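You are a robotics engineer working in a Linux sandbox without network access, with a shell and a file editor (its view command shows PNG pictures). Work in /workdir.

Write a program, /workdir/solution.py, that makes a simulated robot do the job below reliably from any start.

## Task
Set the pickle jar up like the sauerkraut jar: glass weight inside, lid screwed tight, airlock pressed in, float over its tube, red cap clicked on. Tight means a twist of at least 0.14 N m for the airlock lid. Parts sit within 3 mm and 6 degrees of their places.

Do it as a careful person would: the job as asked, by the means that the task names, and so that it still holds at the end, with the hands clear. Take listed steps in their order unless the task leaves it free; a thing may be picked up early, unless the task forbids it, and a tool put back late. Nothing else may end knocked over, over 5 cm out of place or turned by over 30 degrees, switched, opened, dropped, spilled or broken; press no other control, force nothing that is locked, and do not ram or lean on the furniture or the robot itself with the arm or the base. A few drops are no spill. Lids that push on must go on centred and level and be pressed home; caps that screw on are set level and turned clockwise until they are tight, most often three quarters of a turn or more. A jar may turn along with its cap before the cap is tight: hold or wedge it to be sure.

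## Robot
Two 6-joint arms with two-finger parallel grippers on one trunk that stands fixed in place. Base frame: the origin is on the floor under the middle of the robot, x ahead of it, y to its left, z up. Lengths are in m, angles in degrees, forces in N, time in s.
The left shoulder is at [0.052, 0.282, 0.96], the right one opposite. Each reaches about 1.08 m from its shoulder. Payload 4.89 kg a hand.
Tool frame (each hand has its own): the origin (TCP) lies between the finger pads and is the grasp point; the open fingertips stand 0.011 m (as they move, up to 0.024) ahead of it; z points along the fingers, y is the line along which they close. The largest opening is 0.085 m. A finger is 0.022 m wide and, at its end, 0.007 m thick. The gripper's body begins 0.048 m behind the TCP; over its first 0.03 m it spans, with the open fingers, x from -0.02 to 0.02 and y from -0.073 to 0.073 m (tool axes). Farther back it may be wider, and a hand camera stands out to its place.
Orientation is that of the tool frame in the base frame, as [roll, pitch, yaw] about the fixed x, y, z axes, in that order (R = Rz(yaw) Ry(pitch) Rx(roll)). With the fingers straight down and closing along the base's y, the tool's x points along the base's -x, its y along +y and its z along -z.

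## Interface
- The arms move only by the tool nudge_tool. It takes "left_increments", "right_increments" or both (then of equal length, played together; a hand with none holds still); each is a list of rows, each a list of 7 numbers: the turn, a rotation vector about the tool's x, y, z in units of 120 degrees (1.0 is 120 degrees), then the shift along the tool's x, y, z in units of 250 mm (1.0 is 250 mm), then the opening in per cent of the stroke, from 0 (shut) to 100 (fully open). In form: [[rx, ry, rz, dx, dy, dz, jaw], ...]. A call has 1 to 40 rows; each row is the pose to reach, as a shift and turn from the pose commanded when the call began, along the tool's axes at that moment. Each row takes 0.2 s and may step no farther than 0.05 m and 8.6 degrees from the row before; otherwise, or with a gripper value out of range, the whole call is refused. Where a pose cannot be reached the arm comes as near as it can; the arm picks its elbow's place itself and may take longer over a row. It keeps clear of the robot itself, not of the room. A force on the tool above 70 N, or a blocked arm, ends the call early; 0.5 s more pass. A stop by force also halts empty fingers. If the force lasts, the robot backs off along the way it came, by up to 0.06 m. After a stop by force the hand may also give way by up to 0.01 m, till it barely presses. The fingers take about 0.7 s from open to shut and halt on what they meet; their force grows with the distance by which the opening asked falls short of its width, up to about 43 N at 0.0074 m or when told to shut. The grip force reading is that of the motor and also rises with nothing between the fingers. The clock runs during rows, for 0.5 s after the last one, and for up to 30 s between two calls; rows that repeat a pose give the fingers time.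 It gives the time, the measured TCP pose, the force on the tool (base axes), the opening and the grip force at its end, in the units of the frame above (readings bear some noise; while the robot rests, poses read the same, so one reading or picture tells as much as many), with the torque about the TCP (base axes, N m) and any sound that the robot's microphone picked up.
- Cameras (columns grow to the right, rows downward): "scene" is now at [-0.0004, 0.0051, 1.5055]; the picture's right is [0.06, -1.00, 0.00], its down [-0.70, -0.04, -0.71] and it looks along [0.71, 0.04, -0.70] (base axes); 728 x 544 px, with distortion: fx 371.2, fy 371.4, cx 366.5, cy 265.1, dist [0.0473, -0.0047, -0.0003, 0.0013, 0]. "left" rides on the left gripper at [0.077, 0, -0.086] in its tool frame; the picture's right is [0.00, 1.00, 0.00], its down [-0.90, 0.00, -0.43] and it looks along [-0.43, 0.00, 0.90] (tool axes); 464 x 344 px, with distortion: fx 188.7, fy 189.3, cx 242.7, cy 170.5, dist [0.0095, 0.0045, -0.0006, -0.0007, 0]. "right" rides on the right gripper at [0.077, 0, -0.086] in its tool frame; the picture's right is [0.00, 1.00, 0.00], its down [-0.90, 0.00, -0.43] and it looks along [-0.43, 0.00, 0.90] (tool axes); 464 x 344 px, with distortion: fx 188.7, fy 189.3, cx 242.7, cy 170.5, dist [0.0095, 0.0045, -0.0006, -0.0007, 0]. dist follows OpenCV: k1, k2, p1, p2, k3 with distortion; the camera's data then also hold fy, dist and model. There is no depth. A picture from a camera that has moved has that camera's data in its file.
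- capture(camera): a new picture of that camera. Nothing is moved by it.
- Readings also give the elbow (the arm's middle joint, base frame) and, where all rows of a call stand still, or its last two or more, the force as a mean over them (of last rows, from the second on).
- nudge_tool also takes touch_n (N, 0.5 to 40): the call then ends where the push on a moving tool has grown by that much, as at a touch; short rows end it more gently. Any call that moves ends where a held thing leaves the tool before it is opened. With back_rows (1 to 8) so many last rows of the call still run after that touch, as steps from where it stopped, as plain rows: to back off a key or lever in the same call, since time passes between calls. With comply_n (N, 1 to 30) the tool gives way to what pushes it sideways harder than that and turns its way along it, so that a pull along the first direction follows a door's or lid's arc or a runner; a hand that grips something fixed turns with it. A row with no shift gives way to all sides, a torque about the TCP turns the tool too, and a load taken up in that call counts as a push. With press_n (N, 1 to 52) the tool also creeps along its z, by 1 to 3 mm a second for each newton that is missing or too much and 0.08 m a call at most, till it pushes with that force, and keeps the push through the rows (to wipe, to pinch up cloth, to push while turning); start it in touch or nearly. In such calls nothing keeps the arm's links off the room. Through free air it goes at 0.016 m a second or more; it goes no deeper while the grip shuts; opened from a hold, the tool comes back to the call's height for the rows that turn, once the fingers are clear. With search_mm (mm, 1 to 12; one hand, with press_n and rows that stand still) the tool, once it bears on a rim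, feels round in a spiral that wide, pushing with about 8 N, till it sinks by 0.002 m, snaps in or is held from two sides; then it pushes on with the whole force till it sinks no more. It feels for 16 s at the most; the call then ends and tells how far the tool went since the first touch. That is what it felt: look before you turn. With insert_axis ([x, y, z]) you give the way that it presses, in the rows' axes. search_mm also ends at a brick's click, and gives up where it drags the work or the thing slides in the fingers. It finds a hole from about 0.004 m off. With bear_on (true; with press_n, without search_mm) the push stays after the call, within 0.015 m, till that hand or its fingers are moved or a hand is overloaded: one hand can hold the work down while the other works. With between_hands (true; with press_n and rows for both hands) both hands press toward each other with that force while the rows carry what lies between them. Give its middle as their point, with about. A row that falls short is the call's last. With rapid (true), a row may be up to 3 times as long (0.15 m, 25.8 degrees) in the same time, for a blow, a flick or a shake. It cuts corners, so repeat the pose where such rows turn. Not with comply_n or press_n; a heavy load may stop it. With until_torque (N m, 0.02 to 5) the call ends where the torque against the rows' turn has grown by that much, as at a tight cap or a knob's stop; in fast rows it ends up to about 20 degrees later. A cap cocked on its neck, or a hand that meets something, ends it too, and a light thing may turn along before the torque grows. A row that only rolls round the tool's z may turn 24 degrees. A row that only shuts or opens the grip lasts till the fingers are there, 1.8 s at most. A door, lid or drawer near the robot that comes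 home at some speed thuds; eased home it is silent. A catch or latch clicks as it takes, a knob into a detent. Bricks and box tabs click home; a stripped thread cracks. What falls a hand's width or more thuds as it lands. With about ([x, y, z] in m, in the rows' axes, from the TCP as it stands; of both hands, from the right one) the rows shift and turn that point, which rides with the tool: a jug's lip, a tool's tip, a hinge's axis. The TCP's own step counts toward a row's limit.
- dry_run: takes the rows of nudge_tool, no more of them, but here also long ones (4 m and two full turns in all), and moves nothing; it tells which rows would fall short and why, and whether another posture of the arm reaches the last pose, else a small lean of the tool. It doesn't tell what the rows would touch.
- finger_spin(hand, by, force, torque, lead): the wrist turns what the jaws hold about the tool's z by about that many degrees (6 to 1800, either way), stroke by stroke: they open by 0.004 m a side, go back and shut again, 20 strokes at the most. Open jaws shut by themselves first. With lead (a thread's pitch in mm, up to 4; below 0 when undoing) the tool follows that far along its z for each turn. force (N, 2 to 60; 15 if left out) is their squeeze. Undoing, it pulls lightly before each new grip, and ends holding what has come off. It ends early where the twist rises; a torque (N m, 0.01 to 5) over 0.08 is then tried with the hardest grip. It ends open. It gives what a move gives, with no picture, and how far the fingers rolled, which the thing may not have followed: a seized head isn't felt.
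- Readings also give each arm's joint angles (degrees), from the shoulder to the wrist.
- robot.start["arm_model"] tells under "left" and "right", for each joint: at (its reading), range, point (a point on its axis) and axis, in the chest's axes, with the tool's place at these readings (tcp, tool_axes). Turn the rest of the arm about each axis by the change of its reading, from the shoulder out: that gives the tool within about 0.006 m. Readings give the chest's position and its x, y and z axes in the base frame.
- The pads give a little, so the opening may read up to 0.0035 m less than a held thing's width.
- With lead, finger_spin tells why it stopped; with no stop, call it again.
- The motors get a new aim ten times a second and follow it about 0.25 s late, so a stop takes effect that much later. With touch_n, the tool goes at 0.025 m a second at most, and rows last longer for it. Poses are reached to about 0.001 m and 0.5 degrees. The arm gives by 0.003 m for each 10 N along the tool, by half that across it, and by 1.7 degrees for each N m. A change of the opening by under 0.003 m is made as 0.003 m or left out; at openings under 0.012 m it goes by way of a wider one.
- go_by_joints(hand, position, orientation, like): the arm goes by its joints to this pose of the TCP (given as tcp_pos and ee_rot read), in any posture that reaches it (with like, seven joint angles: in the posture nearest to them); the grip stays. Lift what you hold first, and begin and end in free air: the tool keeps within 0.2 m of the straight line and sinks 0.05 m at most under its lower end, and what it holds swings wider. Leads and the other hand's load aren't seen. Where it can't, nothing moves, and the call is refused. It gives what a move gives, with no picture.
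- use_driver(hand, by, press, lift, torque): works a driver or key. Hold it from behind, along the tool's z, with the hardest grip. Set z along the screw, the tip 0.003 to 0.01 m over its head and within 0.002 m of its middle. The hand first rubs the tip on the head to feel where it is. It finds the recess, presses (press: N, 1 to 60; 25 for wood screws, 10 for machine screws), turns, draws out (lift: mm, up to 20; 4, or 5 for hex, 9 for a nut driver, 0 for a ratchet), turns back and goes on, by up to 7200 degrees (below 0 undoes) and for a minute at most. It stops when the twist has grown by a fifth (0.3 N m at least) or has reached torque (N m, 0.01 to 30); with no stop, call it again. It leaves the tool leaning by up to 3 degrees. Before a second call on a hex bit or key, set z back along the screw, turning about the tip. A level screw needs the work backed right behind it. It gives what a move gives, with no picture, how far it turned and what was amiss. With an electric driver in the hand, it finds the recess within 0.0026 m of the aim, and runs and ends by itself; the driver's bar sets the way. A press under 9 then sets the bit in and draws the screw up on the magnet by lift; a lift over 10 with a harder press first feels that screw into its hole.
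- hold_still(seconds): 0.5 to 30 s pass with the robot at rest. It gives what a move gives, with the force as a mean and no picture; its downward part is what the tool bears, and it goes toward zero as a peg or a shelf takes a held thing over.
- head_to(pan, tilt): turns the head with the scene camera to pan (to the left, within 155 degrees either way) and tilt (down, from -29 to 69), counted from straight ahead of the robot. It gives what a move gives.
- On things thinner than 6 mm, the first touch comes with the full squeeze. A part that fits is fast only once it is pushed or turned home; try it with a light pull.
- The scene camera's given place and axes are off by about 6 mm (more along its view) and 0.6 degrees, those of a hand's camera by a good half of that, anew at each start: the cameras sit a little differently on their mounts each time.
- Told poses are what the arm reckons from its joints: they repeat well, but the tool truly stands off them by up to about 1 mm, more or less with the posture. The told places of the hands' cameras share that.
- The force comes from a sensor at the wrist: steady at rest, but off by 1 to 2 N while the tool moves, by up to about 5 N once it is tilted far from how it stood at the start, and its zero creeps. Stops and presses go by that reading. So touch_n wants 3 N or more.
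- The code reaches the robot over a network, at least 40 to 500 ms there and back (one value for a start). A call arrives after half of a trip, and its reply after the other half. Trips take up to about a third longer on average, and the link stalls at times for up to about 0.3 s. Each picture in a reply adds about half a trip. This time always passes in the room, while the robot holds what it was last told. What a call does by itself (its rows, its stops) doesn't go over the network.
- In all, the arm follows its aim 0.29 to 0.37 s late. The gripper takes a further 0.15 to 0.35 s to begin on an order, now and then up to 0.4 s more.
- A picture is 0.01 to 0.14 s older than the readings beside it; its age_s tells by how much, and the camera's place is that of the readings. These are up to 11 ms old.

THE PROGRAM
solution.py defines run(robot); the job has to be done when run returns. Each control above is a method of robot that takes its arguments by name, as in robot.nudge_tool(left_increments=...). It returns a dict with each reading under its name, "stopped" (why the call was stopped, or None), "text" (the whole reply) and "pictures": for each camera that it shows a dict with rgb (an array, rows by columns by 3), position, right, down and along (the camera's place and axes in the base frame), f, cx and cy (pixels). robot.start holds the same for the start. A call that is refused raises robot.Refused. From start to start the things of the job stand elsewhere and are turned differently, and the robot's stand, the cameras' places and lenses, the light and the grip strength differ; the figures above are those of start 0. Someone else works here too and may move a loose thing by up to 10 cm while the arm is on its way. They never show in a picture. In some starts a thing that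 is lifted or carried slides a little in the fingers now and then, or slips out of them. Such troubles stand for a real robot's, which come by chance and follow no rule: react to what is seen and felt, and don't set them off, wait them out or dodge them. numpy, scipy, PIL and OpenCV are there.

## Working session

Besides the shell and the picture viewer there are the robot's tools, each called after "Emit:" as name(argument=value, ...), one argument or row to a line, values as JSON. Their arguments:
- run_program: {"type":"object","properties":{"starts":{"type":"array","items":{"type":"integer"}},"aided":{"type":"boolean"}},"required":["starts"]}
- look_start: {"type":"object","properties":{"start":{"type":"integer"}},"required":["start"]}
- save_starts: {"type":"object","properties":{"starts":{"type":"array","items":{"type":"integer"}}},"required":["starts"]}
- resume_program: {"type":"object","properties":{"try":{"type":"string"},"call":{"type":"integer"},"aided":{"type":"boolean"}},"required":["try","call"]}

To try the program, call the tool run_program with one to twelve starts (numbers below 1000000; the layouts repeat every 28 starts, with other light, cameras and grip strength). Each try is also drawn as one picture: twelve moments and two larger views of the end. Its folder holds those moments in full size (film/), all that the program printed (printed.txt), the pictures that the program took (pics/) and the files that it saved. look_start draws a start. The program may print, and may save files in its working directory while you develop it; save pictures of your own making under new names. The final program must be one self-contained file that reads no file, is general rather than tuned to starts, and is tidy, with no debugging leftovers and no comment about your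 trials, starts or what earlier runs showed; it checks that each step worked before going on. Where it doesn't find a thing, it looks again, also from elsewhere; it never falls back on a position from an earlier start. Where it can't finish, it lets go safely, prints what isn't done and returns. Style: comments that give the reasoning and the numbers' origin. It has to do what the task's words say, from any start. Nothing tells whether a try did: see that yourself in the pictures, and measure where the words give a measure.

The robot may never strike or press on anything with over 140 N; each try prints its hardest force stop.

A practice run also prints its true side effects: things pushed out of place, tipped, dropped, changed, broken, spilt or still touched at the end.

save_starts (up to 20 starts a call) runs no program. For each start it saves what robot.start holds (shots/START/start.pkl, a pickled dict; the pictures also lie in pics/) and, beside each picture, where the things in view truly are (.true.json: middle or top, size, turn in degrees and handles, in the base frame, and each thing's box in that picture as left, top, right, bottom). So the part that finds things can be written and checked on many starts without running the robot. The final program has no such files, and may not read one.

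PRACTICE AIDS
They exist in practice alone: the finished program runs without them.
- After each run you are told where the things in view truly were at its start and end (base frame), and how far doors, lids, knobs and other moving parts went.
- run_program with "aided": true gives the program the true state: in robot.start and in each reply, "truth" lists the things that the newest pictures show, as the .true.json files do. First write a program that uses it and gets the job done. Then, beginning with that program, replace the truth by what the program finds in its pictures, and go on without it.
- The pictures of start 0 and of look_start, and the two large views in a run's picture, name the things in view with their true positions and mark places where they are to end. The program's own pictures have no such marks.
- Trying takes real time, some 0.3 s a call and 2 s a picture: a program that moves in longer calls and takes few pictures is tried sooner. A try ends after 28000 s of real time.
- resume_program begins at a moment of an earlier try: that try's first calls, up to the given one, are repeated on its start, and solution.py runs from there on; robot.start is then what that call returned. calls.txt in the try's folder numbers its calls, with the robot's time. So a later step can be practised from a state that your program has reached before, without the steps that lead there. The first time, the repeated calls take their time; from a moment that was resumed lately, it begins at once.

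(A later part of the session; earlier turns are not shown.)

```bash
cd /workdir && cat src/30_plan.py
```

```text
# ---------------------------------------------------------------- planning

# For each part: its width where it is held, and the lowest level on it that a finger may reach
# while it stands upright. That is over the weight's disc, over the table for lid and cap, and
# high on the float so that most of it can go into the airlock before it is let go.
HOLDS = {"weight": (0.018, 0.013), "lid": (0.074, 0.003), "airlock": (0.035, 0.045),
         "float": (0.023, 0.034), "cap": (0.041, 0.0015)}
# Height over the table of the rim that each part has to pass on its way to its seat.
RIMS = {"weight": 0.126, "lid": 0.126, "airlock": 0.146, "float": 0.215, "cap": 0.214}
# Height at which each comes to rest in its seat, before it is screwed or pressed home.
RESTS = {"weight": 0.094, "lid": 0.117, "airlock": 0.130, "cap": 0.206}
FLOAT_DROP = 0.184  # the float is let go here: over the tube's end, the fingers 3 mm over the rim
HOVER = 0.020  # a part waits this far over its rim for a last look
LOOK_HEIGHT = 0.055  # the open hand waits this far over its grip for a last look
RELEASE = 0.008  # how much wider than a part the fingers open to let it go
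HEADINGS = np.arange(-180.0, 180.0, 10.0)
TILTS = (0, 12, -12, 24, -24, 36, -36, -48)  # at +48 the camera would touch the table
DEAR = 2.6  # a transfer that costs more is cramped; an easy one costs about 1


class Grip:
    """One way to take a part: hand, tool pose, the part's width there and the opening on the way."""

    def __init__(self, side, p, R, width, opening, thing, cost):
        self.side, self.p, self.R, self.width, self.opening = side, p, R, width, opening
        self.thing, self.held, self.cost = thing, thing.seen_from(p, R), cost
        self.stopover = None  # the tool pose that lays the part down, if it can't go straight to the jar

    def onto(self, thing):
        """The tool pose of the same grip on the part at another place on the table."""
        turn = spin((thing.heading - self.thing.heading) * UP) if thing.lying else np.eye(3)
        return thing.middle + turn @ (self.p - self.thing.middle), turn @ self.R


def tilt_for(held):
    """The tool's tilt at which the part that it holds stands upright."""
    return math.degrees(math.atan2(-held.axis[0], -held.axis[2]))


def corner_drop(tilt):
    """How far a pad's lowest corner lies under the middle of its square end."""
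    return PAD * (abs(math.cos(math.radians(tilt))) + abs(math.sin(math.radians(tilt))))


def pose_costs(side, p, R, gap, things, rises, own=()):
    """What it costs to go straight down onto each tool pose; infinite where it can't be done.

    The pads need 1.5 mm beside other things and the rest of hand and arm 3 mm, as places are known
    to about 1 mm. More room than that is much cheaper, the more so the rougher the model is, and
    so are a bent elbow and a bent wrist. The things in own are those that the pads work on.
    """
    raised = p[:, None] + np.array(rises)[:, None] * UP
    q = joints_for(side, raised, R[:, None])
    costs = np.full(len(p), np.inf)
    ok = in_range(q).all(-1)
    if not ok.any():
        return costs
    raised, q, R = raised[ok], q[ok], R[ok, None]
    pads = room_for(placed(pad_spheres(gap), raised, R), things, floor=-np.inf).min(-1) - 0.0015
    hand = placed(hand_spheres(gap), raised, R)
    body = np.minimum(room_for(hand, things) - 0.003, room_for(hand, own, floor=-np.inf) + 0.005).min(-1)
    links = room_for(arm_spheres(side, q), [*things, *own]).min(-1) - 0.003
    cost = (3 * np.exp(-pads / 0.003) + 2.5 * np.exp(-body / 0.006) + 3.2 * np.exp(-links / 0.012)
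            + 3.3 * np.exp(-q[..., 2].min(-1) / 10) + (abs(q[:, 0, 4] - 90) / 70) ** 2
            + 0.3 * (q[:, 0, 5] / 170) ** 2)
    costs[ok] = np.where(np.min([pads, body, links], axis=0) > 0, cost, np.inf)
    return costs


def level_grips(lowest, width, tilt, headings):
    """Tool poses whose fingers close level about the vertical through a point, and reach down to it.

    The vertical runs through the middle of the pads' square ends, which gives a long line of
    contact at any tilt.
    """
    R = attitude(headings, tilt)
    return lowest + corner_drop(tilt) * UP - (fingertip(width) - PAD) * R[..., 2], R


def upright_grips(thing, tilt, headings=HEADINGS):
    """Tool poses that take a standing part as low as the fingers may."""
    width, lowest = HOLDS[thing.kind]
    return level_grips(thing.origin + lowest * UP, width, tilt, headings)


def lying_grips(thing, tilt, level, width):
    """Tool poses that take a part on its side at a level of its axis, rolled a little if need be."""
    R = frame(thing.axis, UP) @ attitude(np.array([0, 7, -7, 14, -14, 21, -21, 28, -28]) + (180 if tilt > 0 else 0), tilt)
    p = thing.origin + level * thing.axis - (fingertip(width) - PAD) * R[..., 2]
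    outward = -unit(R[..., 2] - dot(R[..., 2], thing.axis)[:, None] * thing.axis)
    low = placed(pad_spheres(width + 0.006), p, R)[..., 2].min(-1)
    shift = np.maximum(TABLE + 0.0025 - low, 0) / outward[:, 2]
    keep = shift < 0.007  # farther out, the pads would miss the part's widest line
    return (p + shift[:, None] * outward)[keep], R[keep]


def grip_families(thing, to_seat):
    """Width and tool poses of each way to hold a part, be it to seat it or only to move it."""
    width, lowest = HOLDS[thing.kind]
    # A part is only moved from where it is hard to get at, which takes a finer search.
    tilts, headings = (TILTS, HEADINGS) if to_seat else (range(-60, 43, 6), np.arange(-180.0, 180.0, 4.0))

    def over_waist(tilt):
        return np.append(thing.waist[:2], max(thing.waist[2] - corner_drop(tilt), TABLE + 0.002))

    if thing.inverted:  # at such tilts that the hand can turn it onto its side; the lid would topple back
        return [(width, *level_grips(over_waist(tilt), width, tilt, headings))
                for tilt in (-60, -54, -48, 30, 36, 42) if not to_seat and thing.kind != "lid"]
    if not thing.lying:
        poses = [upright_grips(thing, tilt, headings) for tilt in tilts]
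        if not to_seat and reach_to(thing.origin) > 1.04:  # at full stretch, the pads' leading edges have to do
            poses += [(p - (0.010 + width / 8) * unit(R[..., 2] * [1, 1, 0]), R) for p, R in (poses[0], poses[1], poses[-1])]
        return [(width, p, R) for p, R in poses]
    leans = [sign * tilt for tilt in range(42, 139, 8) for sign in (1, -1)]
    if to_seat and thing.kind == "airlock":
        holds = [(sign * tilt, level, width) for tilt in (40, 50, 60, 75, 90) for sign in (1, -1)
                 for level in (0.040, 0.050, 0.060, 0.070, 0.078)]
    elif to_seat:  # the camera is then on the side of the top: it sees which end that is, and later the jar
        holds = [(tilt, lowest + corner_drop(tilt), width) for tilt in (-40, -50, -60, -75, -90)]
    elif thing.kind == "airlock":  # hard by the drying block, only an end or the stem can be got at
        holds = [(tilt, level, width) for tilt in leans for level in (0.022, 0.035, 0.050, 0.065, 0.080)]
        holds += [(tilt, 0.013 - corner_drop(tilt), STEM) for tilt in leans]
    else:
        holds = [(tilt, share * thing.length, width) for tilt in leans for share in (0.15, 0.5, 0.85)]
    families = [(across, *lying_grips(thing, tilt, level, across)) for tilt, level, across in holds]
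    if thing.kind == "float" and not to_seat:  # it is short enough to be taken by its ends
        across = thing.heading + np.array([90, -90])
        families += [(thing.length, *level_grips(over_waist(tilt), thing.length, tilt, across)) for tilt in tilts]
    return families


def grips(thing, side, things, to_seat):
    """The cheapest grip of each family for one hand."""
    for width, p, R in grip_families(thing, to_seat):
        options = []
        # Narrower jaws fit between things but leave less room for error about the part.
        for play, dearer in ((0.016, 0.0), (0.010, 0.3), (0.006, 1.0)):
            opening = min(width + play, FULLY_OPEN)
            costs = pose_costs(side, p, R, opening, things, (0, 0.015, 0.035, LOOK_HEIGHT), [thing])
            costs += dearer + 4 * abs(R[:, 2, 1]) + 0.6 * (R[:, 2, 2] + 1)
            if np.isfinite(costs).any():
                best = np.argmin(costs)
                options.append(Grip(side, p[best], R[best], width, opening, thing, costs[best]))
        if options:
            grip = min(options, key=lambda option: option.cost)
            if thing.kind == "airlock":  # held near its middle, it pivots least in the fingers
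                grip.cost += min(1.0, ((grip.held.origin @ grip.held.axis + 0.045) / 0.03) ** 2)
            yield grip


def seat_pose(held, origin, heading):
    """Tool poses at which the held part stands upright with its lower end at origin."""
    R = attitude(heading, tilt_for(held))
    return origin - R @ held.origin, R


def split_stack(jar, things):
    """The things that are not on the jar's axis, and those that are."""
    stack = [thing for thing in things if norm((thing.origin - jar.origin)[:2]) < 0.01]
    return [thing for thing in things if thing not in stack], stack


def seat_costs(held, side, jar, things):
    """What it costs to bring the held part down onto the jar, for each of HEADINGS."""
    kind, tilt = held.kind, tilt_for(held)
    if abs(tilt) > 95:
        return np.full(len(HEADINGS), np.inf)
    lowest = FLOAT_DROP if kind == "float" else SEATS[kind]
    travel = RIMS[kind] + HOVER - lowest
    p, R = seat_pose(held, jar.origin + lowest * UP, HEADINGS)
    others, stack = split_stack(jar, things)
    costs = pose_costs(side, p, R, HOLDS[kind][0] + RELEASE, others, (0, travel / 2, travel + 0.01), stack)
    return costs + (tilt / 70) ** 2


def best_transfer(thing, jar, around):
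    """The cheapest grip from which the same hand can seat the part, or None.

    around holds, for each side, the other things that are in that hand's way.
    """
    options = [grip for side in MIRROR for grip in grips(thing, side, around[side], True)]
    for grip in options:
        grip.cost += seat_costs(grip.held, grip.side, jar, around[grip.side]).min()
    return min((grip for grip in options if np.isfinite(grip.cost)), key=lambda grip: grip.cost, default=None)


def best_move(grip, spots, jar, around):
    """The tool pose at which to lay a part down so that it can be taken well; the spots are free, the best first.

    A part that is upside down is laid on its side, by a quarter turn about the line between the pads.
    """
    part, best, least = grip.thing, None, np.inf
    if part.inverted:
        part = part.on_table(spin(-90 * np.sign(grip.R[2, 0]) * grip.R[:, 1]))
    for spot in spots:
        for turn in (0, 45, -45, 90, -90, 135, -135, 180) if part.lying else (0,):
            there = part.moved(spot, turn)
            R = there.axes @ grip.held.axes.T
            p = there.origin - R @ grip.held.origin
            cost = pose_costs(grip.side, p[None], R[None], grip.opening, around[grip.side], (0, LOOK_HEIGHT))[0]
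            onward = best_transfer(there, jar, around) if cost < least else None
            if onward and cost + onward.cost < least:
                best, least = (p, R), cost + onward.cost
        if least < 2.6:  # about as good as a part that lies well from the start
            break
    return best


def best_grip(thing, jar, spots, around):
    """The grip that takes a part to the jar or, where that is much more cramped, to one of the spots first."""
    direct = best_transfer(thing, jar, around)
    if direct and direct.cost < DEAR:
        return direct
    options = [grip for side in MIRROR for grip in grips(thing, side, around[side], False)]
    for grip in sorted(options, key=lambda option: option.cost)[:4]:
        if direct and direct.cost < grip.cost + 1.2:
            break
        grip.stopover = best_move(grip, spots, jar, around)
        if grip.stopover:
            return grip
    if not direct:
        raise Trouble(f"there is no way to get at the {thing.kind}")
    return direct


def best_stroke(lid, around):
    """Hand, tilt and first and last heading of the longest easy clockwise turn of the lid on the jar."""
    best, most = None, -np.inf
    for side in MIRROR:
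        others, stack = split_stack(lid, around[side])
        for tilt in (0, 12, -12, 24, -24):
            p, R = upright_grips(lid, tilt, HEADINGS[::-1])
            easy = pose_costs(side, p, R, FULLY_OPEN, others, (-0.006, 0.02, 0.04), stack) < 2.5
            roll = joints_for(side, p, R)[:, 5]
            for first in np.flatnonzero(easy):
                run = (first + np.arange(len(easy))) % len(easy)
                jumps = np.abs(np.diff(roll[run], prepend=roll[first])) > 45  # the wrist's stop
                sweep = 10 * (np.argmax(np.append(~easy[run] | jumps, True)) - 1)
                if sweep >= 30 and min(sweep, 240) - 4 * abs(tilt) > most:
                    heading = HEADINGS[::-1][first]
                    best, most = (side, tilt, heading, heading - sweep), min(sweep, 240) - 4 * abs(tilt)
    if best is None:
        raise Trouble("neither hand has room to turn the lid")
    return best


def leg(side, start, end, step):
    """Tool poses from start to end: a straight line, turning as the joints would, eased at both ends."""
    (p0, R0), (p1, R1) = start, end
    q0, q1 = joints_for(side, p0, R0), joints_for(side, p1, R1)
    axes = arm_pose(side, q0 + np.linspace(0, 1, 9)[:, None] * (q1 - q0))[1]
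    turn = np.degrees((Rotation.from_matrix(axes[1:]) * Rotation.from_matrix(axes[:-1]).inv()).magnitude())
    # Easing makes the middle 1.5 times as fast as the mean; a row may turn 8.6 degrees.
    count = max(2, math.ceil(1.5 * max(norm(p1 - p0) / step, 8 * turn.max() / 7.5)))
    t = np.arange(1, count + 1)[:, None] / count
    t = t * t * (3 - 2 * t)
    return p0 + t * (p1 - p0), arm_pose(side, q0 + t * (q1 - q0))[1]


def route(side, start, goal, gap, things, held=None):
    """The corners of the cheapest clear way from start to goal, through raised and drawn-in poses."""
    tool = np.concatenate([pad_spheres(gap), hand_spheres(gap)] + ([held.spheres()] if held else []))
    # Someone may move the jar while the hand is on its way, so the hand had better pass over it.
    zones = [Thing("moved jar", max((part.origin + part.length * UP for part in split_stack(jar, things)[1]), key=lambda top: top[2]))
             for jar in things if jar.kind == "jar"]

    def room(p, R, obstacles):
        q = joints_for(side, p, R)
        clear = np.minimum(room_for(placed(tool, p, R), obstacles), room_for(arm_spheres(side, q), obstacles))
        return q, np.where(np.isnan(clear), -1.0, clear)

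    nodes = [start, goal]
    for p, R in (start, goal):
        inward = unit((ARM_BASE * MIRROR[side] - p) * [1, 1, 0])
        nodes += [(p + rise * UP + pull * inward, R) for rise in (0, 0.04, 0.09, 0.15, 0.22, 0.30)
                  for pull in (0, 0.07, 0.16, 0.28) if rise or pull]
    q, clear = room(np.array([p for p, _ in nodes]), np.array([R for _, R in nodes]), things)
    usable = [0, 1] + [i for i in range(2, len(nodes)) if in_range(q[i]) and clear[i] > 0.01]
    if np.isnan(q[:2]).any():
        raise Trouble("the hand can't reach there")
    slack = np.array([3, 3, 1, 3, 8, 3])
    low, high = np.minimum(JOINT_LOW - slack, q[0] - 1), np.maximum(JOINT_HIGH + slack, q[0] + 1)

    def toll(a, b):
        """What a leg costs beyond its length: it needs 8 mm of room, except near a cramped end, and should have 25."""
        if a == 0 and clear[0] < 0.001:  # out of a seat or a tight spot, the only way is straight up
            return 0.0 if nodes[b][1] is start[1] and norm((nodes[b][0] - start[0])[:2]) == 0 else np.inf
        p, R = leg(side, nodes[a], nodes[b], 0.012)
        along, free = room(p, R, things)
        need = np.minimum(0.008, np.min([clear[i] - 0.002 + 0.05 * norm(p - nodes[i][0]) for i in (0, 1)], axis=0))
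        steps = abs(np.diff(along, axis=0, prepend=q[[a]])).max(-1)
        if not (np.all((along > low) & (along < high)) and steps.max() < 25 and np.all(free >= need)):
            return np.inf
        sideways = norm(np.diff(p, axis=0, prepend=[nodes[a][0]])[:, :2]) + 0.001 * steps
        return sideways @ (12 * ramp(free, 0.025, 0.008) + 3 * (room(p, R, zones)[1] < 0.005))

    # Dijkstra's search, which works out a leg's toll only when it is about to use it. Each corner
    # costs a little, and a part is carried low and by a short way, in case it should slip.
    queue, before = [(0.0, 0, 0, True)], {}
    while queue and queue[0][0] < np.inf:
        cost, node, parent, paid = heapq.heappop(queue)
        if node in before:
            continue
        if not paid:
            heapq.heappush(queue, (cost + toll(parent, node), node, parent, True))
            continue
        before[node] = parent
        if node == 1:
            way = [1]
            while before[way[0]]:
                way.insert(0, before[way[0]])
            return [nodes[i] for i in way]
        for other in usable:
            if other not in before:
                length = norm(nodes[other][0] - nodes[node][0]) + 0.0003 * abs(q[other] - q[node]).max()
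                heapq.heappush(queue, (cost + length + 0.02, other, node, False))
    raise Trouble("there is no clear way for the hand")
```

```bash
cd /workdir && cat src/50_views.py src/55_fit.py src/60_find.py
```

```text
# ---------------------------------------------------------------- pictures

def camera_of(picture):
    """A picture's camera as it is told; its axes are the picture's right, down and along."""
    return Thing("camera", picture["position"], np.transpose([picture[k] for k in ("right", "down", "along")]))


def finger_hulls(gap):
    """Corners of convex bodies that cover the gripper as its camera sees it, in the tool frame."""
    half, tip = gap / 2, fingertip(gap)
    pad = [(PAD, half, tip), (PAD, half + 0.007, tip), (PAD, half, tip - 0.038), (0.008, half + 0.0135, tip - 0.008),
           (0.008, half + 0.018, tip - 0.038)]
    inner = [(0.014, half, tip - 0.042), (0.014, half + 0.014, tip - 0.034), (0.020, 0.006, -0.075),
             (0.020, 0.045, -0.075)]
    outer = [(0.014, half + 0.008, tip - 0.040), (0.014, half + 0.030, tip - 0.042), (0.014, 0.072, -0.075),
             (0.014, 0.030, -0.075)]
    body = [(0.020, 0.0, -0.053), (0.020, 0.020, -0.053), (0.036, 0.0, -0.075), (0.028, 0.040, -0.075)]
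    return [np.array([(i * x, side * y, z) for x, y, z in hull for i in (-1, 1)])
            for hull in (pad, inner, outer, body) for side in (-1, 1)]


class View:
    """A new picture of a hand's camera, with the tool's pose and opening at that time."""

    def __init__(self, hand, picture):
        self.hand, self.gap, self.lens = hand, hand.gap, picture
        told = camera_of(picture)
        self.R = told.axes @ hand.told_mount.axes.T
        self.p = told.origin - self.R @ hand.told_mount.origin
        self.rgb = cv2.GaussianBlur(picture["rgb"].astype(np.float32), (0, 0), 0.6)

    @property
    def camera(self):
        return self.hand.mount.carried(self.p, self.R)

    def pixels(self, points):
        """Column and row of points; those behind the camera or far to its side land off the picture."""
        camera, lens = self.camera, self.lens
        x, y, z = np.moveaxis((points - camera.origin) @ camera.axes, -1, 0)
        z = np.maximum(z, np.hypot(x, y) / 3 + 1e-9)
        x, y = x / z, y / z
        k1, k2, p1, p2, k3 = lens["dist"]
        r2 = np.minimum(x * x + y * y, 2.6)  # the picture's corners; the polynomial is no good beyond
        gain = 1 + r2 * (k1 + r2 * (k2 + r2 * k3))
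        return np.stack([lens["cx"] + lens["f"] * (x * gain + 2 * p1 * x * y + p2 * (r2 + 2 * x * x)),
                         lens["cy"] + lens["fy"] * (y * gain + 2 * p2 * x * y + p1 * (r2 + 2 * y * y))], -1)

    def past(self, hulls=(), fingers=True):
        """1 for the pixels that are over 2 px clear of the picture's edge, the gripper and convex bodies."""
        free = np.zeros(self.rgb.shape[:2], np.float32)
        free[2:-2, 2:-2] = 1
        for hull in [*hulls, *(self.p + hull @ self.R.T for hull in finger_hulls(self.gap) if fingers)]:
            corners = cv2.convexHull(np.round(self.pixels(hull)).astype(np.int32))
            cv2.fillConvexPoly(free, corners, 0)
            cv2.polylines(free, [corners], True, 0, 3)
        return free


def sample(image, pixels):
    """An image's values at a table of pixel places; 0 off the picture."""
    return cv2.remap(image, pixels.astype(np.float32), None, cv2.INTER_LINEAR)


# ---------------------------------------------------------------- fitting outlines

# The cylinders (radius, from, to) whose edges show in pictures, measured like SHAPES. Of the jar
# that is its brine, as the glass hardly shows.
OUTLINES = {
    "jar": [(0.038, 0.007, 0.0945), (0.0335, 0.1255, 0.1265)],
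    "weight": [(0.0262, 0.001, 0.0102), (0.0083, 0.0115, 0.0275)],
    "lid": [(0.037, 0.0, 0.0175), (0.0127, 0.018, 0.032), (0.0088, 0.0325, 0.0333)],
    "airlock": [(0.0173, 0.0183, 0.0858), (0.015, 0.022, 0.0858), (0.003, 0.0, 0.018), (0.004, 0.022, 0.061)],
    "float": [(0.01125, 0.0005, 0.047)],
    "cap": [(0.0202, 0.0003, 0.0122)],
    "sauerkraut": [(0.040, 0.004, 0.098), (0.037, 0.112, 0.130), (0.0205, 0.205, 0.217)],
}
WOOD = unit(np.array([199.0, 153.0, 105.0]))  # the table's mean colour in pictures
# Shadows and grain change mostly the wood's brightness, so such a change counts only a quarter.
CONTRAST = np.eye(3) - 0.75 * np.outer(WOOD, WOOD)


class Prism:
    """An upright piece of a thing, from the corners (x, y) of its base, counterclockwise."""

    def __init__(self, thing, base, low, high):
        self.thing, self.round = thing, len(base) > 4
        self.low, self.high = (thing.origin + np.insert(base, 2, z, axis=1) @ thing.axes.T for z in (low, high))
        self.corners = np.concatenate([self.low, self.high])

    def edges(self, eye):
        """The ends of the edges that can be seen from a point."""
        low, high, axis = self.low, self.high, self.thing.axis
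        next_low, next_high = np.roll(low, -1, 0), np.roll(high, -1, 0)
        wall = dot(np.cross(next_low - low, axis), eye - low) > 0
        foot, top = wall | (dot(eye - low[0], axis) < 0), wall | (dot(eye - high[0], axis) > 0)
        side = wall != np.roll(wall, 1)
        return (np.concatenate([low[foot], high[top], low[side]]),
                np.concatenate([next_low[foot], next_high[top], high[side]]))


def prisms(thing):
    square = np.array([(1, 1), (-1, 1), (-1, -1), (1, -1)])
    if thing.kind == "block":
        return [Prism(thing, square * BLOCK[:2] / 2, 0.0, BLOCK[2])]
    if thing.kind == "stand":
        return [Prism(thing, square * [STAND_DEPTH, STAND_WIDTH], 0.0, 0.002)]
    t = np.radians(np.arange(0, 360, 7.5))
    return [Prism(thing, radius * np.stack([np.cos(t), np.sin(t)], -1), low, high)
            for radius, low, high in OUTLINES[thing.kind]]


def finger_edges(gap):
    """The ends of the pads' edges that stand against the background, in the tool frame."""
    half, tip = gap / 2 + 0.00015, fingertip(gap) - 0.00015  # the sizes that calibrated pictures show
    line = np.array([(0.0087, half + 0.0076, tip - 0.006), (0.0087, half + 0.0076, tip), (0.0087, half, tip),
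                     (-PAD, half, tip), (-PAD, half, tip - 0.030)])
    lines = np.array([line, line * [1, -1, 1]])
    return lines[:, :-1].reshape(-1, 3), lines[:, 1:].reshape(-1, 3)


class Outline:
    """Points on a model's edges, each with the picture's edges that lie across it."""

    STEP = 0.5  # px between samples across an edge

    def __init__(self, view, starts, ends, free, reach):
        self.view = view
        lengths = norm(view.pixels(ends) - view.pixels(starts))
        counts = np.clip(np.round(lengths / 2.5), 1, 60).astype(int)
        shares = np.concatenate([(np.arange(count) + 0.5) / count for count in counts])[:, None]
        starts, ends = np.repeat(starts, counts, 0), np.repeat(ends, counts, 0)
        self.points = starts + shares * (ends - starts)
        pixels = view.pixels(self.points)
        along = unit(view.pixels(self.points + 1e-5 * unit(ends - starts)) - pixels)
        across = along[:, ::-1] * [1, -1]
        # How many px a point moves across its edge for each m that it moves in space.
        self.gradients = np.stack([dot(view.pixels(self.points + 1e-5 * e) - pixels, across) for e in np.eye(3)], -1) / 1e-5
        # Neighbours within 2.5 px share their errors, so they share their weight.
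        self.weights = np.repeat(np.minimum(lengths / counts / 2.5, 1), counts) * (sample(free, pixels[None])[0] > 0.99)

        steps = np.arange(-reach - 1, reach + 1.1, self.STEP)
        line = pixels[:, None] + steps[:, None] * across[:, None]
        profile = sum(sample(view.rgb, line + k * along[:, None]) for k in (-1.5, 0, 1.5)) / 3
        slope = norm((profile[:, 2:] - profile[:, :-2]) @ CONTRAST) / (profile.mean((1, 2))[:, None] + 40)
        before, here, after = slope[:, :-2], slope[:, 1:-1], slope[:, 2:]
        peak = (here > before) & (here >= after) & (sample(free, line[:, 2:-2]) > 0.99)
        self.offsets = steps[2:-2] + peak * self.STEP * (after - before) / np.maximum(2 * (2 * here - before - after), 1e-9)
        self.clearness = peak * here**2 / (here**2 + 0.035**2)  # grain and noise reach about 0.02

    def matches(self, shifts, blur):
        """How well each of the picture's edges matches its point, moved across by shifts."""
        return self.clearness * np.exp(-0.5 * ((self.offsets - shifts[:, None]) / blur) ** 2)

    def scores(self, shifts, blur):
        """How much of the outline lies on edges, for each column of shifts."""
        reach = (self.offsets.shape[1] - 1) / 2 * self.STEP
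        steps = np.arange(-reach, reach + 0.1, self.STEP)
        table = np.stack([self.matches(np.full(len(shifts), s), blur).max(1) for s in steps], -1)
        index = np.round((shifts + reach) / self.STEP).astype(int)
        within = (index >= 0) & (index < len(steps))
        return self.weights @ (np.take_along_axis(table, index * within, 1) * within)


class Guess:
    """Things that move as one. freedom has a row (shift, turn) for each move that they may be off by."""

    def __init__(self, things, freedom, in_tool=False):
        self.things, self.freedom, self.in_tool = things, np.reshape(freedom, (-1, 6)), in_tool
        self.pivot, self.amounts = things[0].middle, np.zeros(len(self.freedom))
        self.seen = self.support = 0.0

    def move(self, amounts):
        shift, turn = np.split(amounts @ self.freedom, 2)
        for thing in self.things:
            thing.origin = self.pivot + shift + spin(turn) @ (thing.origin - self.pivot)
            thing.axes = spin(turn) @ thing.axes
        self.pivot, self.amounts = self.pivot + shift, self.amounts + amounts

    def slopes(self, outline):
        """How many px each point of an outline moves across its edge for each unit of freedom."""
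        points, gradients, view = outline.points, outline.gradients, outline.view
        if self.in_tool:
            points, gradients = (points - view.p) @ view.R, gradients @ view.R
        slopes = np.hstack([gradients, np.radians(np.cross(points - self.pivot, gradients))]) @ self.freedom.T
        return -slopes if self.things[0].kind == "camera" else slopes

    def outlines(self, view, others, reach):
        """The outlines in a view, without what nearer pieces hide. A camera is placed by the fingers."""
        if self.things[0].kind == "camera":
            if self.things[0] is not view.hand.mount:
                return []
            ends = (view.p + points @ view.R.T for points in finger_edges(view.gap))
            return [Outline(view, *ends, view.past(fingers=False), reach)]
        eye, outlines = view.camera.origin, []
        own = [piece for thing in self.things for piece in prisms(thing.carried(view.p, view.R) if self.in_tool else thing)]
        solid = [piece for piece in own + [piece for thing in others for piece in prisms(thing)]
                 if piece.thing.kind not in ("airlock", "jar")]
        for piece in own:
            # The jar's rim lies inside the lid, though nearer to the eye than the lid's middle.
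            away = norm(piece.corners.mean(0) - eye) + 0.01 * (piece.thing.kind == "jar")
            nearer = [other.corners for other in solid if norm(other.corners.mean(0) - eye) < away]
            outlines.append(Outline(view, *piece.edges(eye), view.past(nearer), reach))
        return outlines


def fit(views, guesses, things=()):
    """Moves the guesses so that their outlines lie on the edges in the views; things may hide them.

    Each guess first tries many poses within its freedom, as a part has several rims that could
    be taken for each other. Then all are refined together, each edge counting as far as it
    matches. Last, each is told how much of its outline was seen and what share lay on edges.
    """
    def outlines_of(guess, reach):
        found = []
        for view in views:
            others = [thing.carried(view.p, view.R) if other.in_tool else thing for other in guesses
                      for thing in other.things if other is not guess and thing.kind != "camera"]
            found += guess.outlines(view, [*others, *things], reach)
        return found

    for guess in guesses:
        trials = np.random.default_rng(0).normal(size=(len(guess.freedom), 3000)) * np.linspace(0, 1.6, 3000)
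        scores = sum(outline.scores(guess.slopes(outline) @ trials, 1.0) for outline in outlines_of(guess, 14))
        guess.move(trials[:, np.argmax(scores - 0.5 * np.sum(trials**2, 0))])

    for blurs in ((2.0, 1.6, 1.3, 1.0, 1.0), (1.0, 0.8, 0.7, 0.7, 0.7)):
        terms = [(guess, outline, np.hstack([other.slopes(outline) * (other is guess or other.things[0] is outline.view.hand.mount)
                                             for other in guesses]))
                 for guess in guesses for outline in outlines_of(guess, 5)]
        moved = np.concatenate([guess.amounts for guess in guesses])
        step = np.zeros(len(moved))
        for blur in blurs:
            normal, pull = np.eye(len(moved)), -moved
            for _, outline, slopes in terms:
                shares = outline.matches(slopes @ step, blur)
                shares *= (outline.weights / (shares.sum(1) + 0.25))[:, None]  # a point may have no edge
                normal = normal + slopes.T @ (slopes * shares.sum(1)[:, None])
                pull = pull + slopes.T @ dot(shares, outline.offsets)
            step = np.linalg.solve(normal, pull)
        for guess, amounts in zip(guesses, np.split(step, np.cumsum([len(guess.amounts) for guess in guesses]))):
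            guess.move(amounts)

    for guess in guesses:
        own = [(outline, slopes) for owner, outline, slopes in terms if owner is guess]
        guess.seen = sum(outline.weights.sum() for outline, _ in own)
        guess.support = sum(outline.weights @ outline.matches(slopes @ step, 1.0).max(1)
                            for outline, slopes in own) / max(guess.seen, 1)


def freedom(shifts=(), turns=()):
    """Rows for a Guess from the likely shifts and turns (rotation vectors)."""
    return [[*shift, 0, 0, 0] for shift in shifts] + [[0, 0, 0, *turn] for turn in turns]


def mount_guess(hand):
    """A hand's camera sits about 3 mm and 0.35 degrees off its told place."""
    return Guess([hand.mount], freedom(0.0025 * np.eye(3), 0.3 * np.eye(3)), in_tool=True)


def table_guess(things, error):
    """Things on the table may be off sideways by about error; what is not round may be turned, too."""
    turns = [700 * error * UP] if things[0].lying or things[0].kind == "block" else []
    if things[0].kind == "stand":
        turns = [250 * error * UP]
    return Guess(things, freedom(error * np.eye(3)[:2], turns))


def grip_guess(held, error):
    """A held part may have slid along the pads by about error; a wide rim also shows a pivot between them."""
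    turns = [(0, 1200 * error, 0)] if held.kind in ("lid", "cap") else []
    return Guess([held], freedom([(error, 0, 0), (0, 0.0003, 0), (0, 0, error)], turns), in_tool=True)


# ---------------------------------------------------------------- finding things by colour

def colours_of(rgb):
    """How far each pixel has each colour, from 0 to 1.

    Colour is taken as log red/green and log green/blue, which shadows hardly change, and as
    light, the log of green. The table serves as the white balance: it is the warmest large
    thing in view, and lies at (0.24, 0.35, 0). Measured so, the block lies at (0.30, 0.18, -0.7),
    the weight at (-0.03, 0.21, -0.1), pickles at (-0.02, 0.38, -0.4), the float at (0.53, 0.52),
    the cap at (0.91, 0.10) and airlock and lid at (0.04, 0.04). Gloss moves all towards white.
    """
    warmth = rgb[..., 0] - rgb[..., 2]
    warmth = warmth / max(np.percentile(warmth, 90), 1)
    red, green, blue = np.moveaxis(np.log(rgb + 8), -1, 0)
    table = warmth >= min(0.8, warmth.max())
    a, b = (x - np.clip(np.median(x[table]) - usual, -0.1, 0.1) for x, usual in ((red - green, 0.24), (green - blue, 0.35)))
    light = green - np.median(green[table])
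    hue, saturation = np.degrees(np.arctan2(b, a)), np.hypot(a, b) + 1e-6
    wood = ramp(warmth, 0.4, 0.6)  # floor and shelves have less than half the table's warmth
    colours = {
        "wood": wood,
        "other": 1 - wood,
        "red": ramp(hue, 25, 17) * ramp(hue, -20, -10) * ramp(saturation, 0.12, 0.25),
        "orange": ramp(hue, 18, 26) * ramp(hue, 62, 54) * ramp(saturation, 0.52, 0.66),
        "olive": ramp(hue, 62, 76) * ramp(hue, 125, 110) * ramp(b, 0.18, 0.28),
        "teal": ramp(hue, 66, 86) * ramp(saturation, 0.04, 0.09) * ramp(b, 0.34, 0.26),
        "white": ramp(saturation, 0.20, 0.10) * ramp(light, -0.7, -0.2),
        "grey": ramp(np.log(saturation), math.log(0.4), math.log(0.08)) * ramp(light, -0.7, -0.35),
        "brown": ramp(hue, 44, 35) * ramp(hue, 10, 18) * ramp(saturation, 0.62, 0.52) * ramp(light, 0.1, -0.3),
    }
    return {name: share.astype(np.float32) for name, share in colours.items()}


# The colour that each thing shows at some heights over its lowest point.
COLOURS = {
    "stand": [("other", 0.0), ("white", 0.002)],
    "sauerkraut": [("olive", 0.05), ("white", 0.13), ("red", 0.212)],
    "jar": [("olive", 0.02), ("olive", 0.055), ("olive", 0.09)],
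    "closed jar": [("olive", 0.05), ("white", 0.129), ("white", 0.129)],
    "lid": [("white", 0.016)],
    "cap": [("red", 0.010)],
    "weight": [("teal", 0.007)],
    "float": [("orange", 0.006), ("orange", 0.017), ("orange", 0.04)],
    "block": [("brown", 0.026)],
    "airlock": [("grey", 0.0175)],
}
FINDING_ORDER = [kind for kind in COLOURS if kind != "closed jar"]


def poses_on_table(kind):
    """For each way in which a thing can rest on the table, its headings, with its middle over the origin."""
    if kind != "airlock":
        headings = {"block": range(0, 90, 10), "stand": range(0, 360, 5)}.get(kind, [0])
        yield [Thing(kind, TABLE * UP, spin(heading * UP)) for heading in headings]
    if kind in ("airlock", "float", "cap"):
        lying = Thing(kind, UP).on_table(spin([0, 90, 0]))
        yield [lying.moved((0, 0), heading) for heading in range(0, 360, 10)]


def resting(part):
    """A part as it comes to rest on the table."""
    axis = unit(part.axis * [1, 1, 0]) if part.lying else UP * np.sign(part.axis[2])
    return part.on_table(spin(np.degrees(np.cross(part.axis, axis))))


def end_for_end(part):
    return part.on_table(spin(180 * (UP if part.lying else part.axes[:, 0])))


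def section(thing, points):
    """How far level points are outside a thing's level section."""
    x, y, z = np.moveaxis((points - thing.origin) @ thing.axes, -1, 0)
    if thing.kind == "stand" and z.mean() > 0.001:  # of its plate, a strip 40 mm wide lies in the light
        return outside(abs(x + STAND_DEPTH - 0.02) - 0.02, abs(y) - STAND_WIDTH)
    if thing.kind in ("block", "stand"):
        half = BLOCK[:2] / 2 if thing.kind == "block" else (STAND_DEPTH, STAND_WIDTH)
        return outside(abs(x) - half[0], abs(y) - half[1])
    if thing.lying:
        return thing.distance(points)
    return np.hypot(x, y) - max([radius for radius, low, high in SHAPES[thing.kind] if low <= z.mean() <= high], default=-1)


def hull(thing):
    """Corners of a convex body round a thing."""
    corners = [piece.corners for piece in prisms(thing)]
    if thing.kind == "stand":
        top = np.array([(STAND_TOP[0], y, STAND_TOP[1]) for y in (-STAND_WIDTH, STAND_WIDTH)])
        corners.append(thing.origin + top @ thing.axes.T)
    return np.concatenate(corners)


def within(corners, spots):
    """How far spots are inside a convex polygon whose corners run counterclockwise."""
    inward = unit(np.roll(corners, -1, 0) - corners)[:, ::-1] * [-1, 1]
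    return np.min(spots[..., :2] @ inward.T - dot(corners, inward), axis=-1)


def right_way_round(views, part, others):
    """From -1 to 1, how well close views bear out that a float's or cap's open end is at its origin.

    A closed end is flat, so its log brightness keeps within 0.04 (rms) of an even slope, or within
    0.05 (float) or 0.13 (cap) while it stands in the gripper's shadow. A hollow gives twice that.
    """
    limit = 0.06 if part.lying else {"float": 0.11, "cap": 0.18}[part.kind]
    disc = np.array([(x, y, 1) for x in np.linspace(-1, 1, 15) for y in np.linspace(-1, 1, 15) if x * x + y * y <= 1])
    face = 0.8 * OUTLINES[part.kind][0][0] * disc[:, :2] @ part.axes[:, :2].T
    for view in views:
        for end, sign in ((part.origin, 1), (part.origin + part.length * part.axis, -1)):
            sight, pixels = end - view.camera.origin, view.pixels(end + face)[None]
            if norm(sight) < 0.25 and sign * dot(unit(sight), part.axis) > 0.35:
                free = sample(view.past([hull(other) for other in others]), pixels)[0] > 0.99
                if free.mean() > 0.7:
                    light = np.log(sample(view.rgb[..., 0], pixels)[0, free] + 8)
                    uneven = np.std(light - disc[free] @ np.linalg.lstsq(disc[free], light, rcond=None)[0])
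                    return sign * np.clip(math.log(uneven / limit + 1e-3) / 0.5, -1, 1)
    return 0.0


class Map:
    """A square of the table as the views show it from above."""

    def __init__(self, views, centre, half, cell):
        self.views, self.cell = views, cell
        self.colours = [colours_of(view.rgb) for view in views]
        self.spots = self.grid(half) + [*centre[:2], TABLE]

    def grid(self, half):
        steps = np.arange(-round(half / self.cell), round(half / self.cell) + 1) * self.cell
        return np.stack(np.meshgrid(steps, steps, [0.0], indexing="ij"), -1)[:, :, 0]

    def away(self, point):
        return norm(self.spots[..., :2] - point[:2])

    def layer(self, colour, level, things):
        """At a height over each spot: the sum of the colour over the views, and how many views see there."""
        amount = seen = 0
        for view, colours in zip(self.views, self.colours):
            pixels = view.pixels(self.spots + level * UP)
            free = sample(view.past([hull(thing) for thing in things]), pixels)
            amount, seen = amount + free * sample(colours[colour], pixels), seen + free
        return amount, seen

    def table(self):
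        """The corners of what may be table top and of what surely is.

        Those are the hulls of all that two views or more see as wood, and of its largest patch.
        """
        amount, seen = self.layer("wood", 0.0, [])
        wood = cv2.morphologyEx((amount > 0.5 * seen + 0.6).astype(np.uint8), cv2.MORPH_OPEN, np.ones((7, 7)))
        if not wood.any():
            raise Trouble("the table can't be seen")
        patches = cv2.connectedComponents(wood)[1]
        largest = patches == np.argmax(np.bincount(patches[wood > 0]))
        return [cv2.convexHull(self.spots[mask][:, :2].astype(np.float32))[:, 0] for mask in (wood > 0, largest)]

    def scores(self, pose, layers):
        """For the pose over each spot: how much more of its colour lies within it than round it."""
        around, parts = self.grid(0.26 if pose.kind == "stand" else 0.06), []
        for level, *images in layers:
            away = section(pose, around + (TABLE + level) * UP)
            if away.min() < 0:
                means = []
                for mask in (away < -0.001, (away > 0.003) & (away < 0.012)):
                    amount, seen = (cv2.filter2D(image, -1, mask / mask.sum(), borderType=cv2.BORDER_CONSTANT) for image in images)
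                    means.append(amount / (seen + 0.2))  # what is hardly seen counts less
                parts.append(means[0] - means[1])
        return np.mean(parts, 0)

    def candidates(self, kind, things, likely, known):
        """The likeliest poses of a thing by its colour, each with its score; its known pose is one of them."""
        found = []
        for poses in poses_on_table(kind):
            colours = [(COLOURS[kind][0][0], poses[0].waist[2] - TABLE)] if poses[0].lying else COLOURS[kind]
            layers = [(level, *self.layer(colour, level, things)) for colour, level in colours]
            scores = [self.scores(pose, layers) for pose in poses]
            best, score = np.argmax(scores, 0), np.max(scores, 0) * likely
            if known and known.lying == poses[0].lying:
                found.append((score[self.away(known.middle) < 0.008].max(initial=0), known))
            for _ in range(3):
                at = np.unravel_index(np.argmax(score), score.shape)
                thing = poses[best[at]].moved(self.spots[at])
                turns = (0, 30, 60) if kind == "block" else (0,)  # its shadow blurs the block's heading
                found += [(score[at], thing.moved(thing.middle, turn)) for turn in turns]
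                score[self.away(self.spots[at]) < 0.03] = 0
        least = max(0.1, 0.5 * max(score for score, _ in found))
        return [(score, thing) for score, thing in found if score > least]

    def locate(self, kind, last, things, likely):
        """A thing and what sits on it, where colour and outline agree best with the views; [] if nowhere.

        last lists them as they were last seen, if they were; likely weighs the map's spots. Colour
        score and edge support add up to over 0.9 for opaque things and to about 0.6 at the least
        for those of glass, and stay well under that at wrong places.
        """
        known, best, most = last[0] if last else None, [], 0.0
        shape = "closed jar" if any(part.kind == "lid" for part in last[1:]) else kind
        for score, pose in self.candidates(shape, things, likely, known):
            for option in (pose, end_for_end(pose)) if kind in ("lid", "airlock", "float", "cap") else (pose,):
                group = [Thing(kind, option.origin, option.axes)] + [part.moved(option.origin) for part in last[1:]]
                for error in (0.003,) if pose is known else (0.007, 0.003):
                    guess = table_guess(group, error)
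                    fit(self.views, [guess], things)
                merit = score + guess.support
                if merit < (0.5 if kind in ("jar", "airlock", "sauerkraut") else 0.75):
                    continue
                if kind in ("float", "cap"):
                    merit += 0.1 * right_way_round(self.views, group[0], things)
                if known and norm(group[0].middle - known.middle) < 0.03:  # most often nothing has moved
                    merit += 0.12 + 0.015 * dot(group[0].axis, known.axis) + 0.02 * (pose is known)
                elif group[0].inverted:
                    merit -= 0.03
                if merit > most:
                    best, most = group, merit
                    self.merit = score, guess.support
        return best


def shows(views, part):
    """Whether a part is at its place on the jar: edges and colour give over 0.6 then, else under 0.5."""
    chart, (colour, level) = Map(views, part.origin, 0.04, 0.002), COLOURS[part.kind][-1]
    level += part.origin[2] - TABLE
    amount, seen = chart.layer(colour, level, [])
    inside = section(part, chart.spots + level * UP) < -0.002
    guess = Guess([Thing(part.kind, part.origin)], freedom(0.0015 * np.eye(3)))
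    fit(views, [guess])
    return guess.support + 0.4 * amount[inside].sum() / (seen[inside].sum() + 1) > 0.55
```

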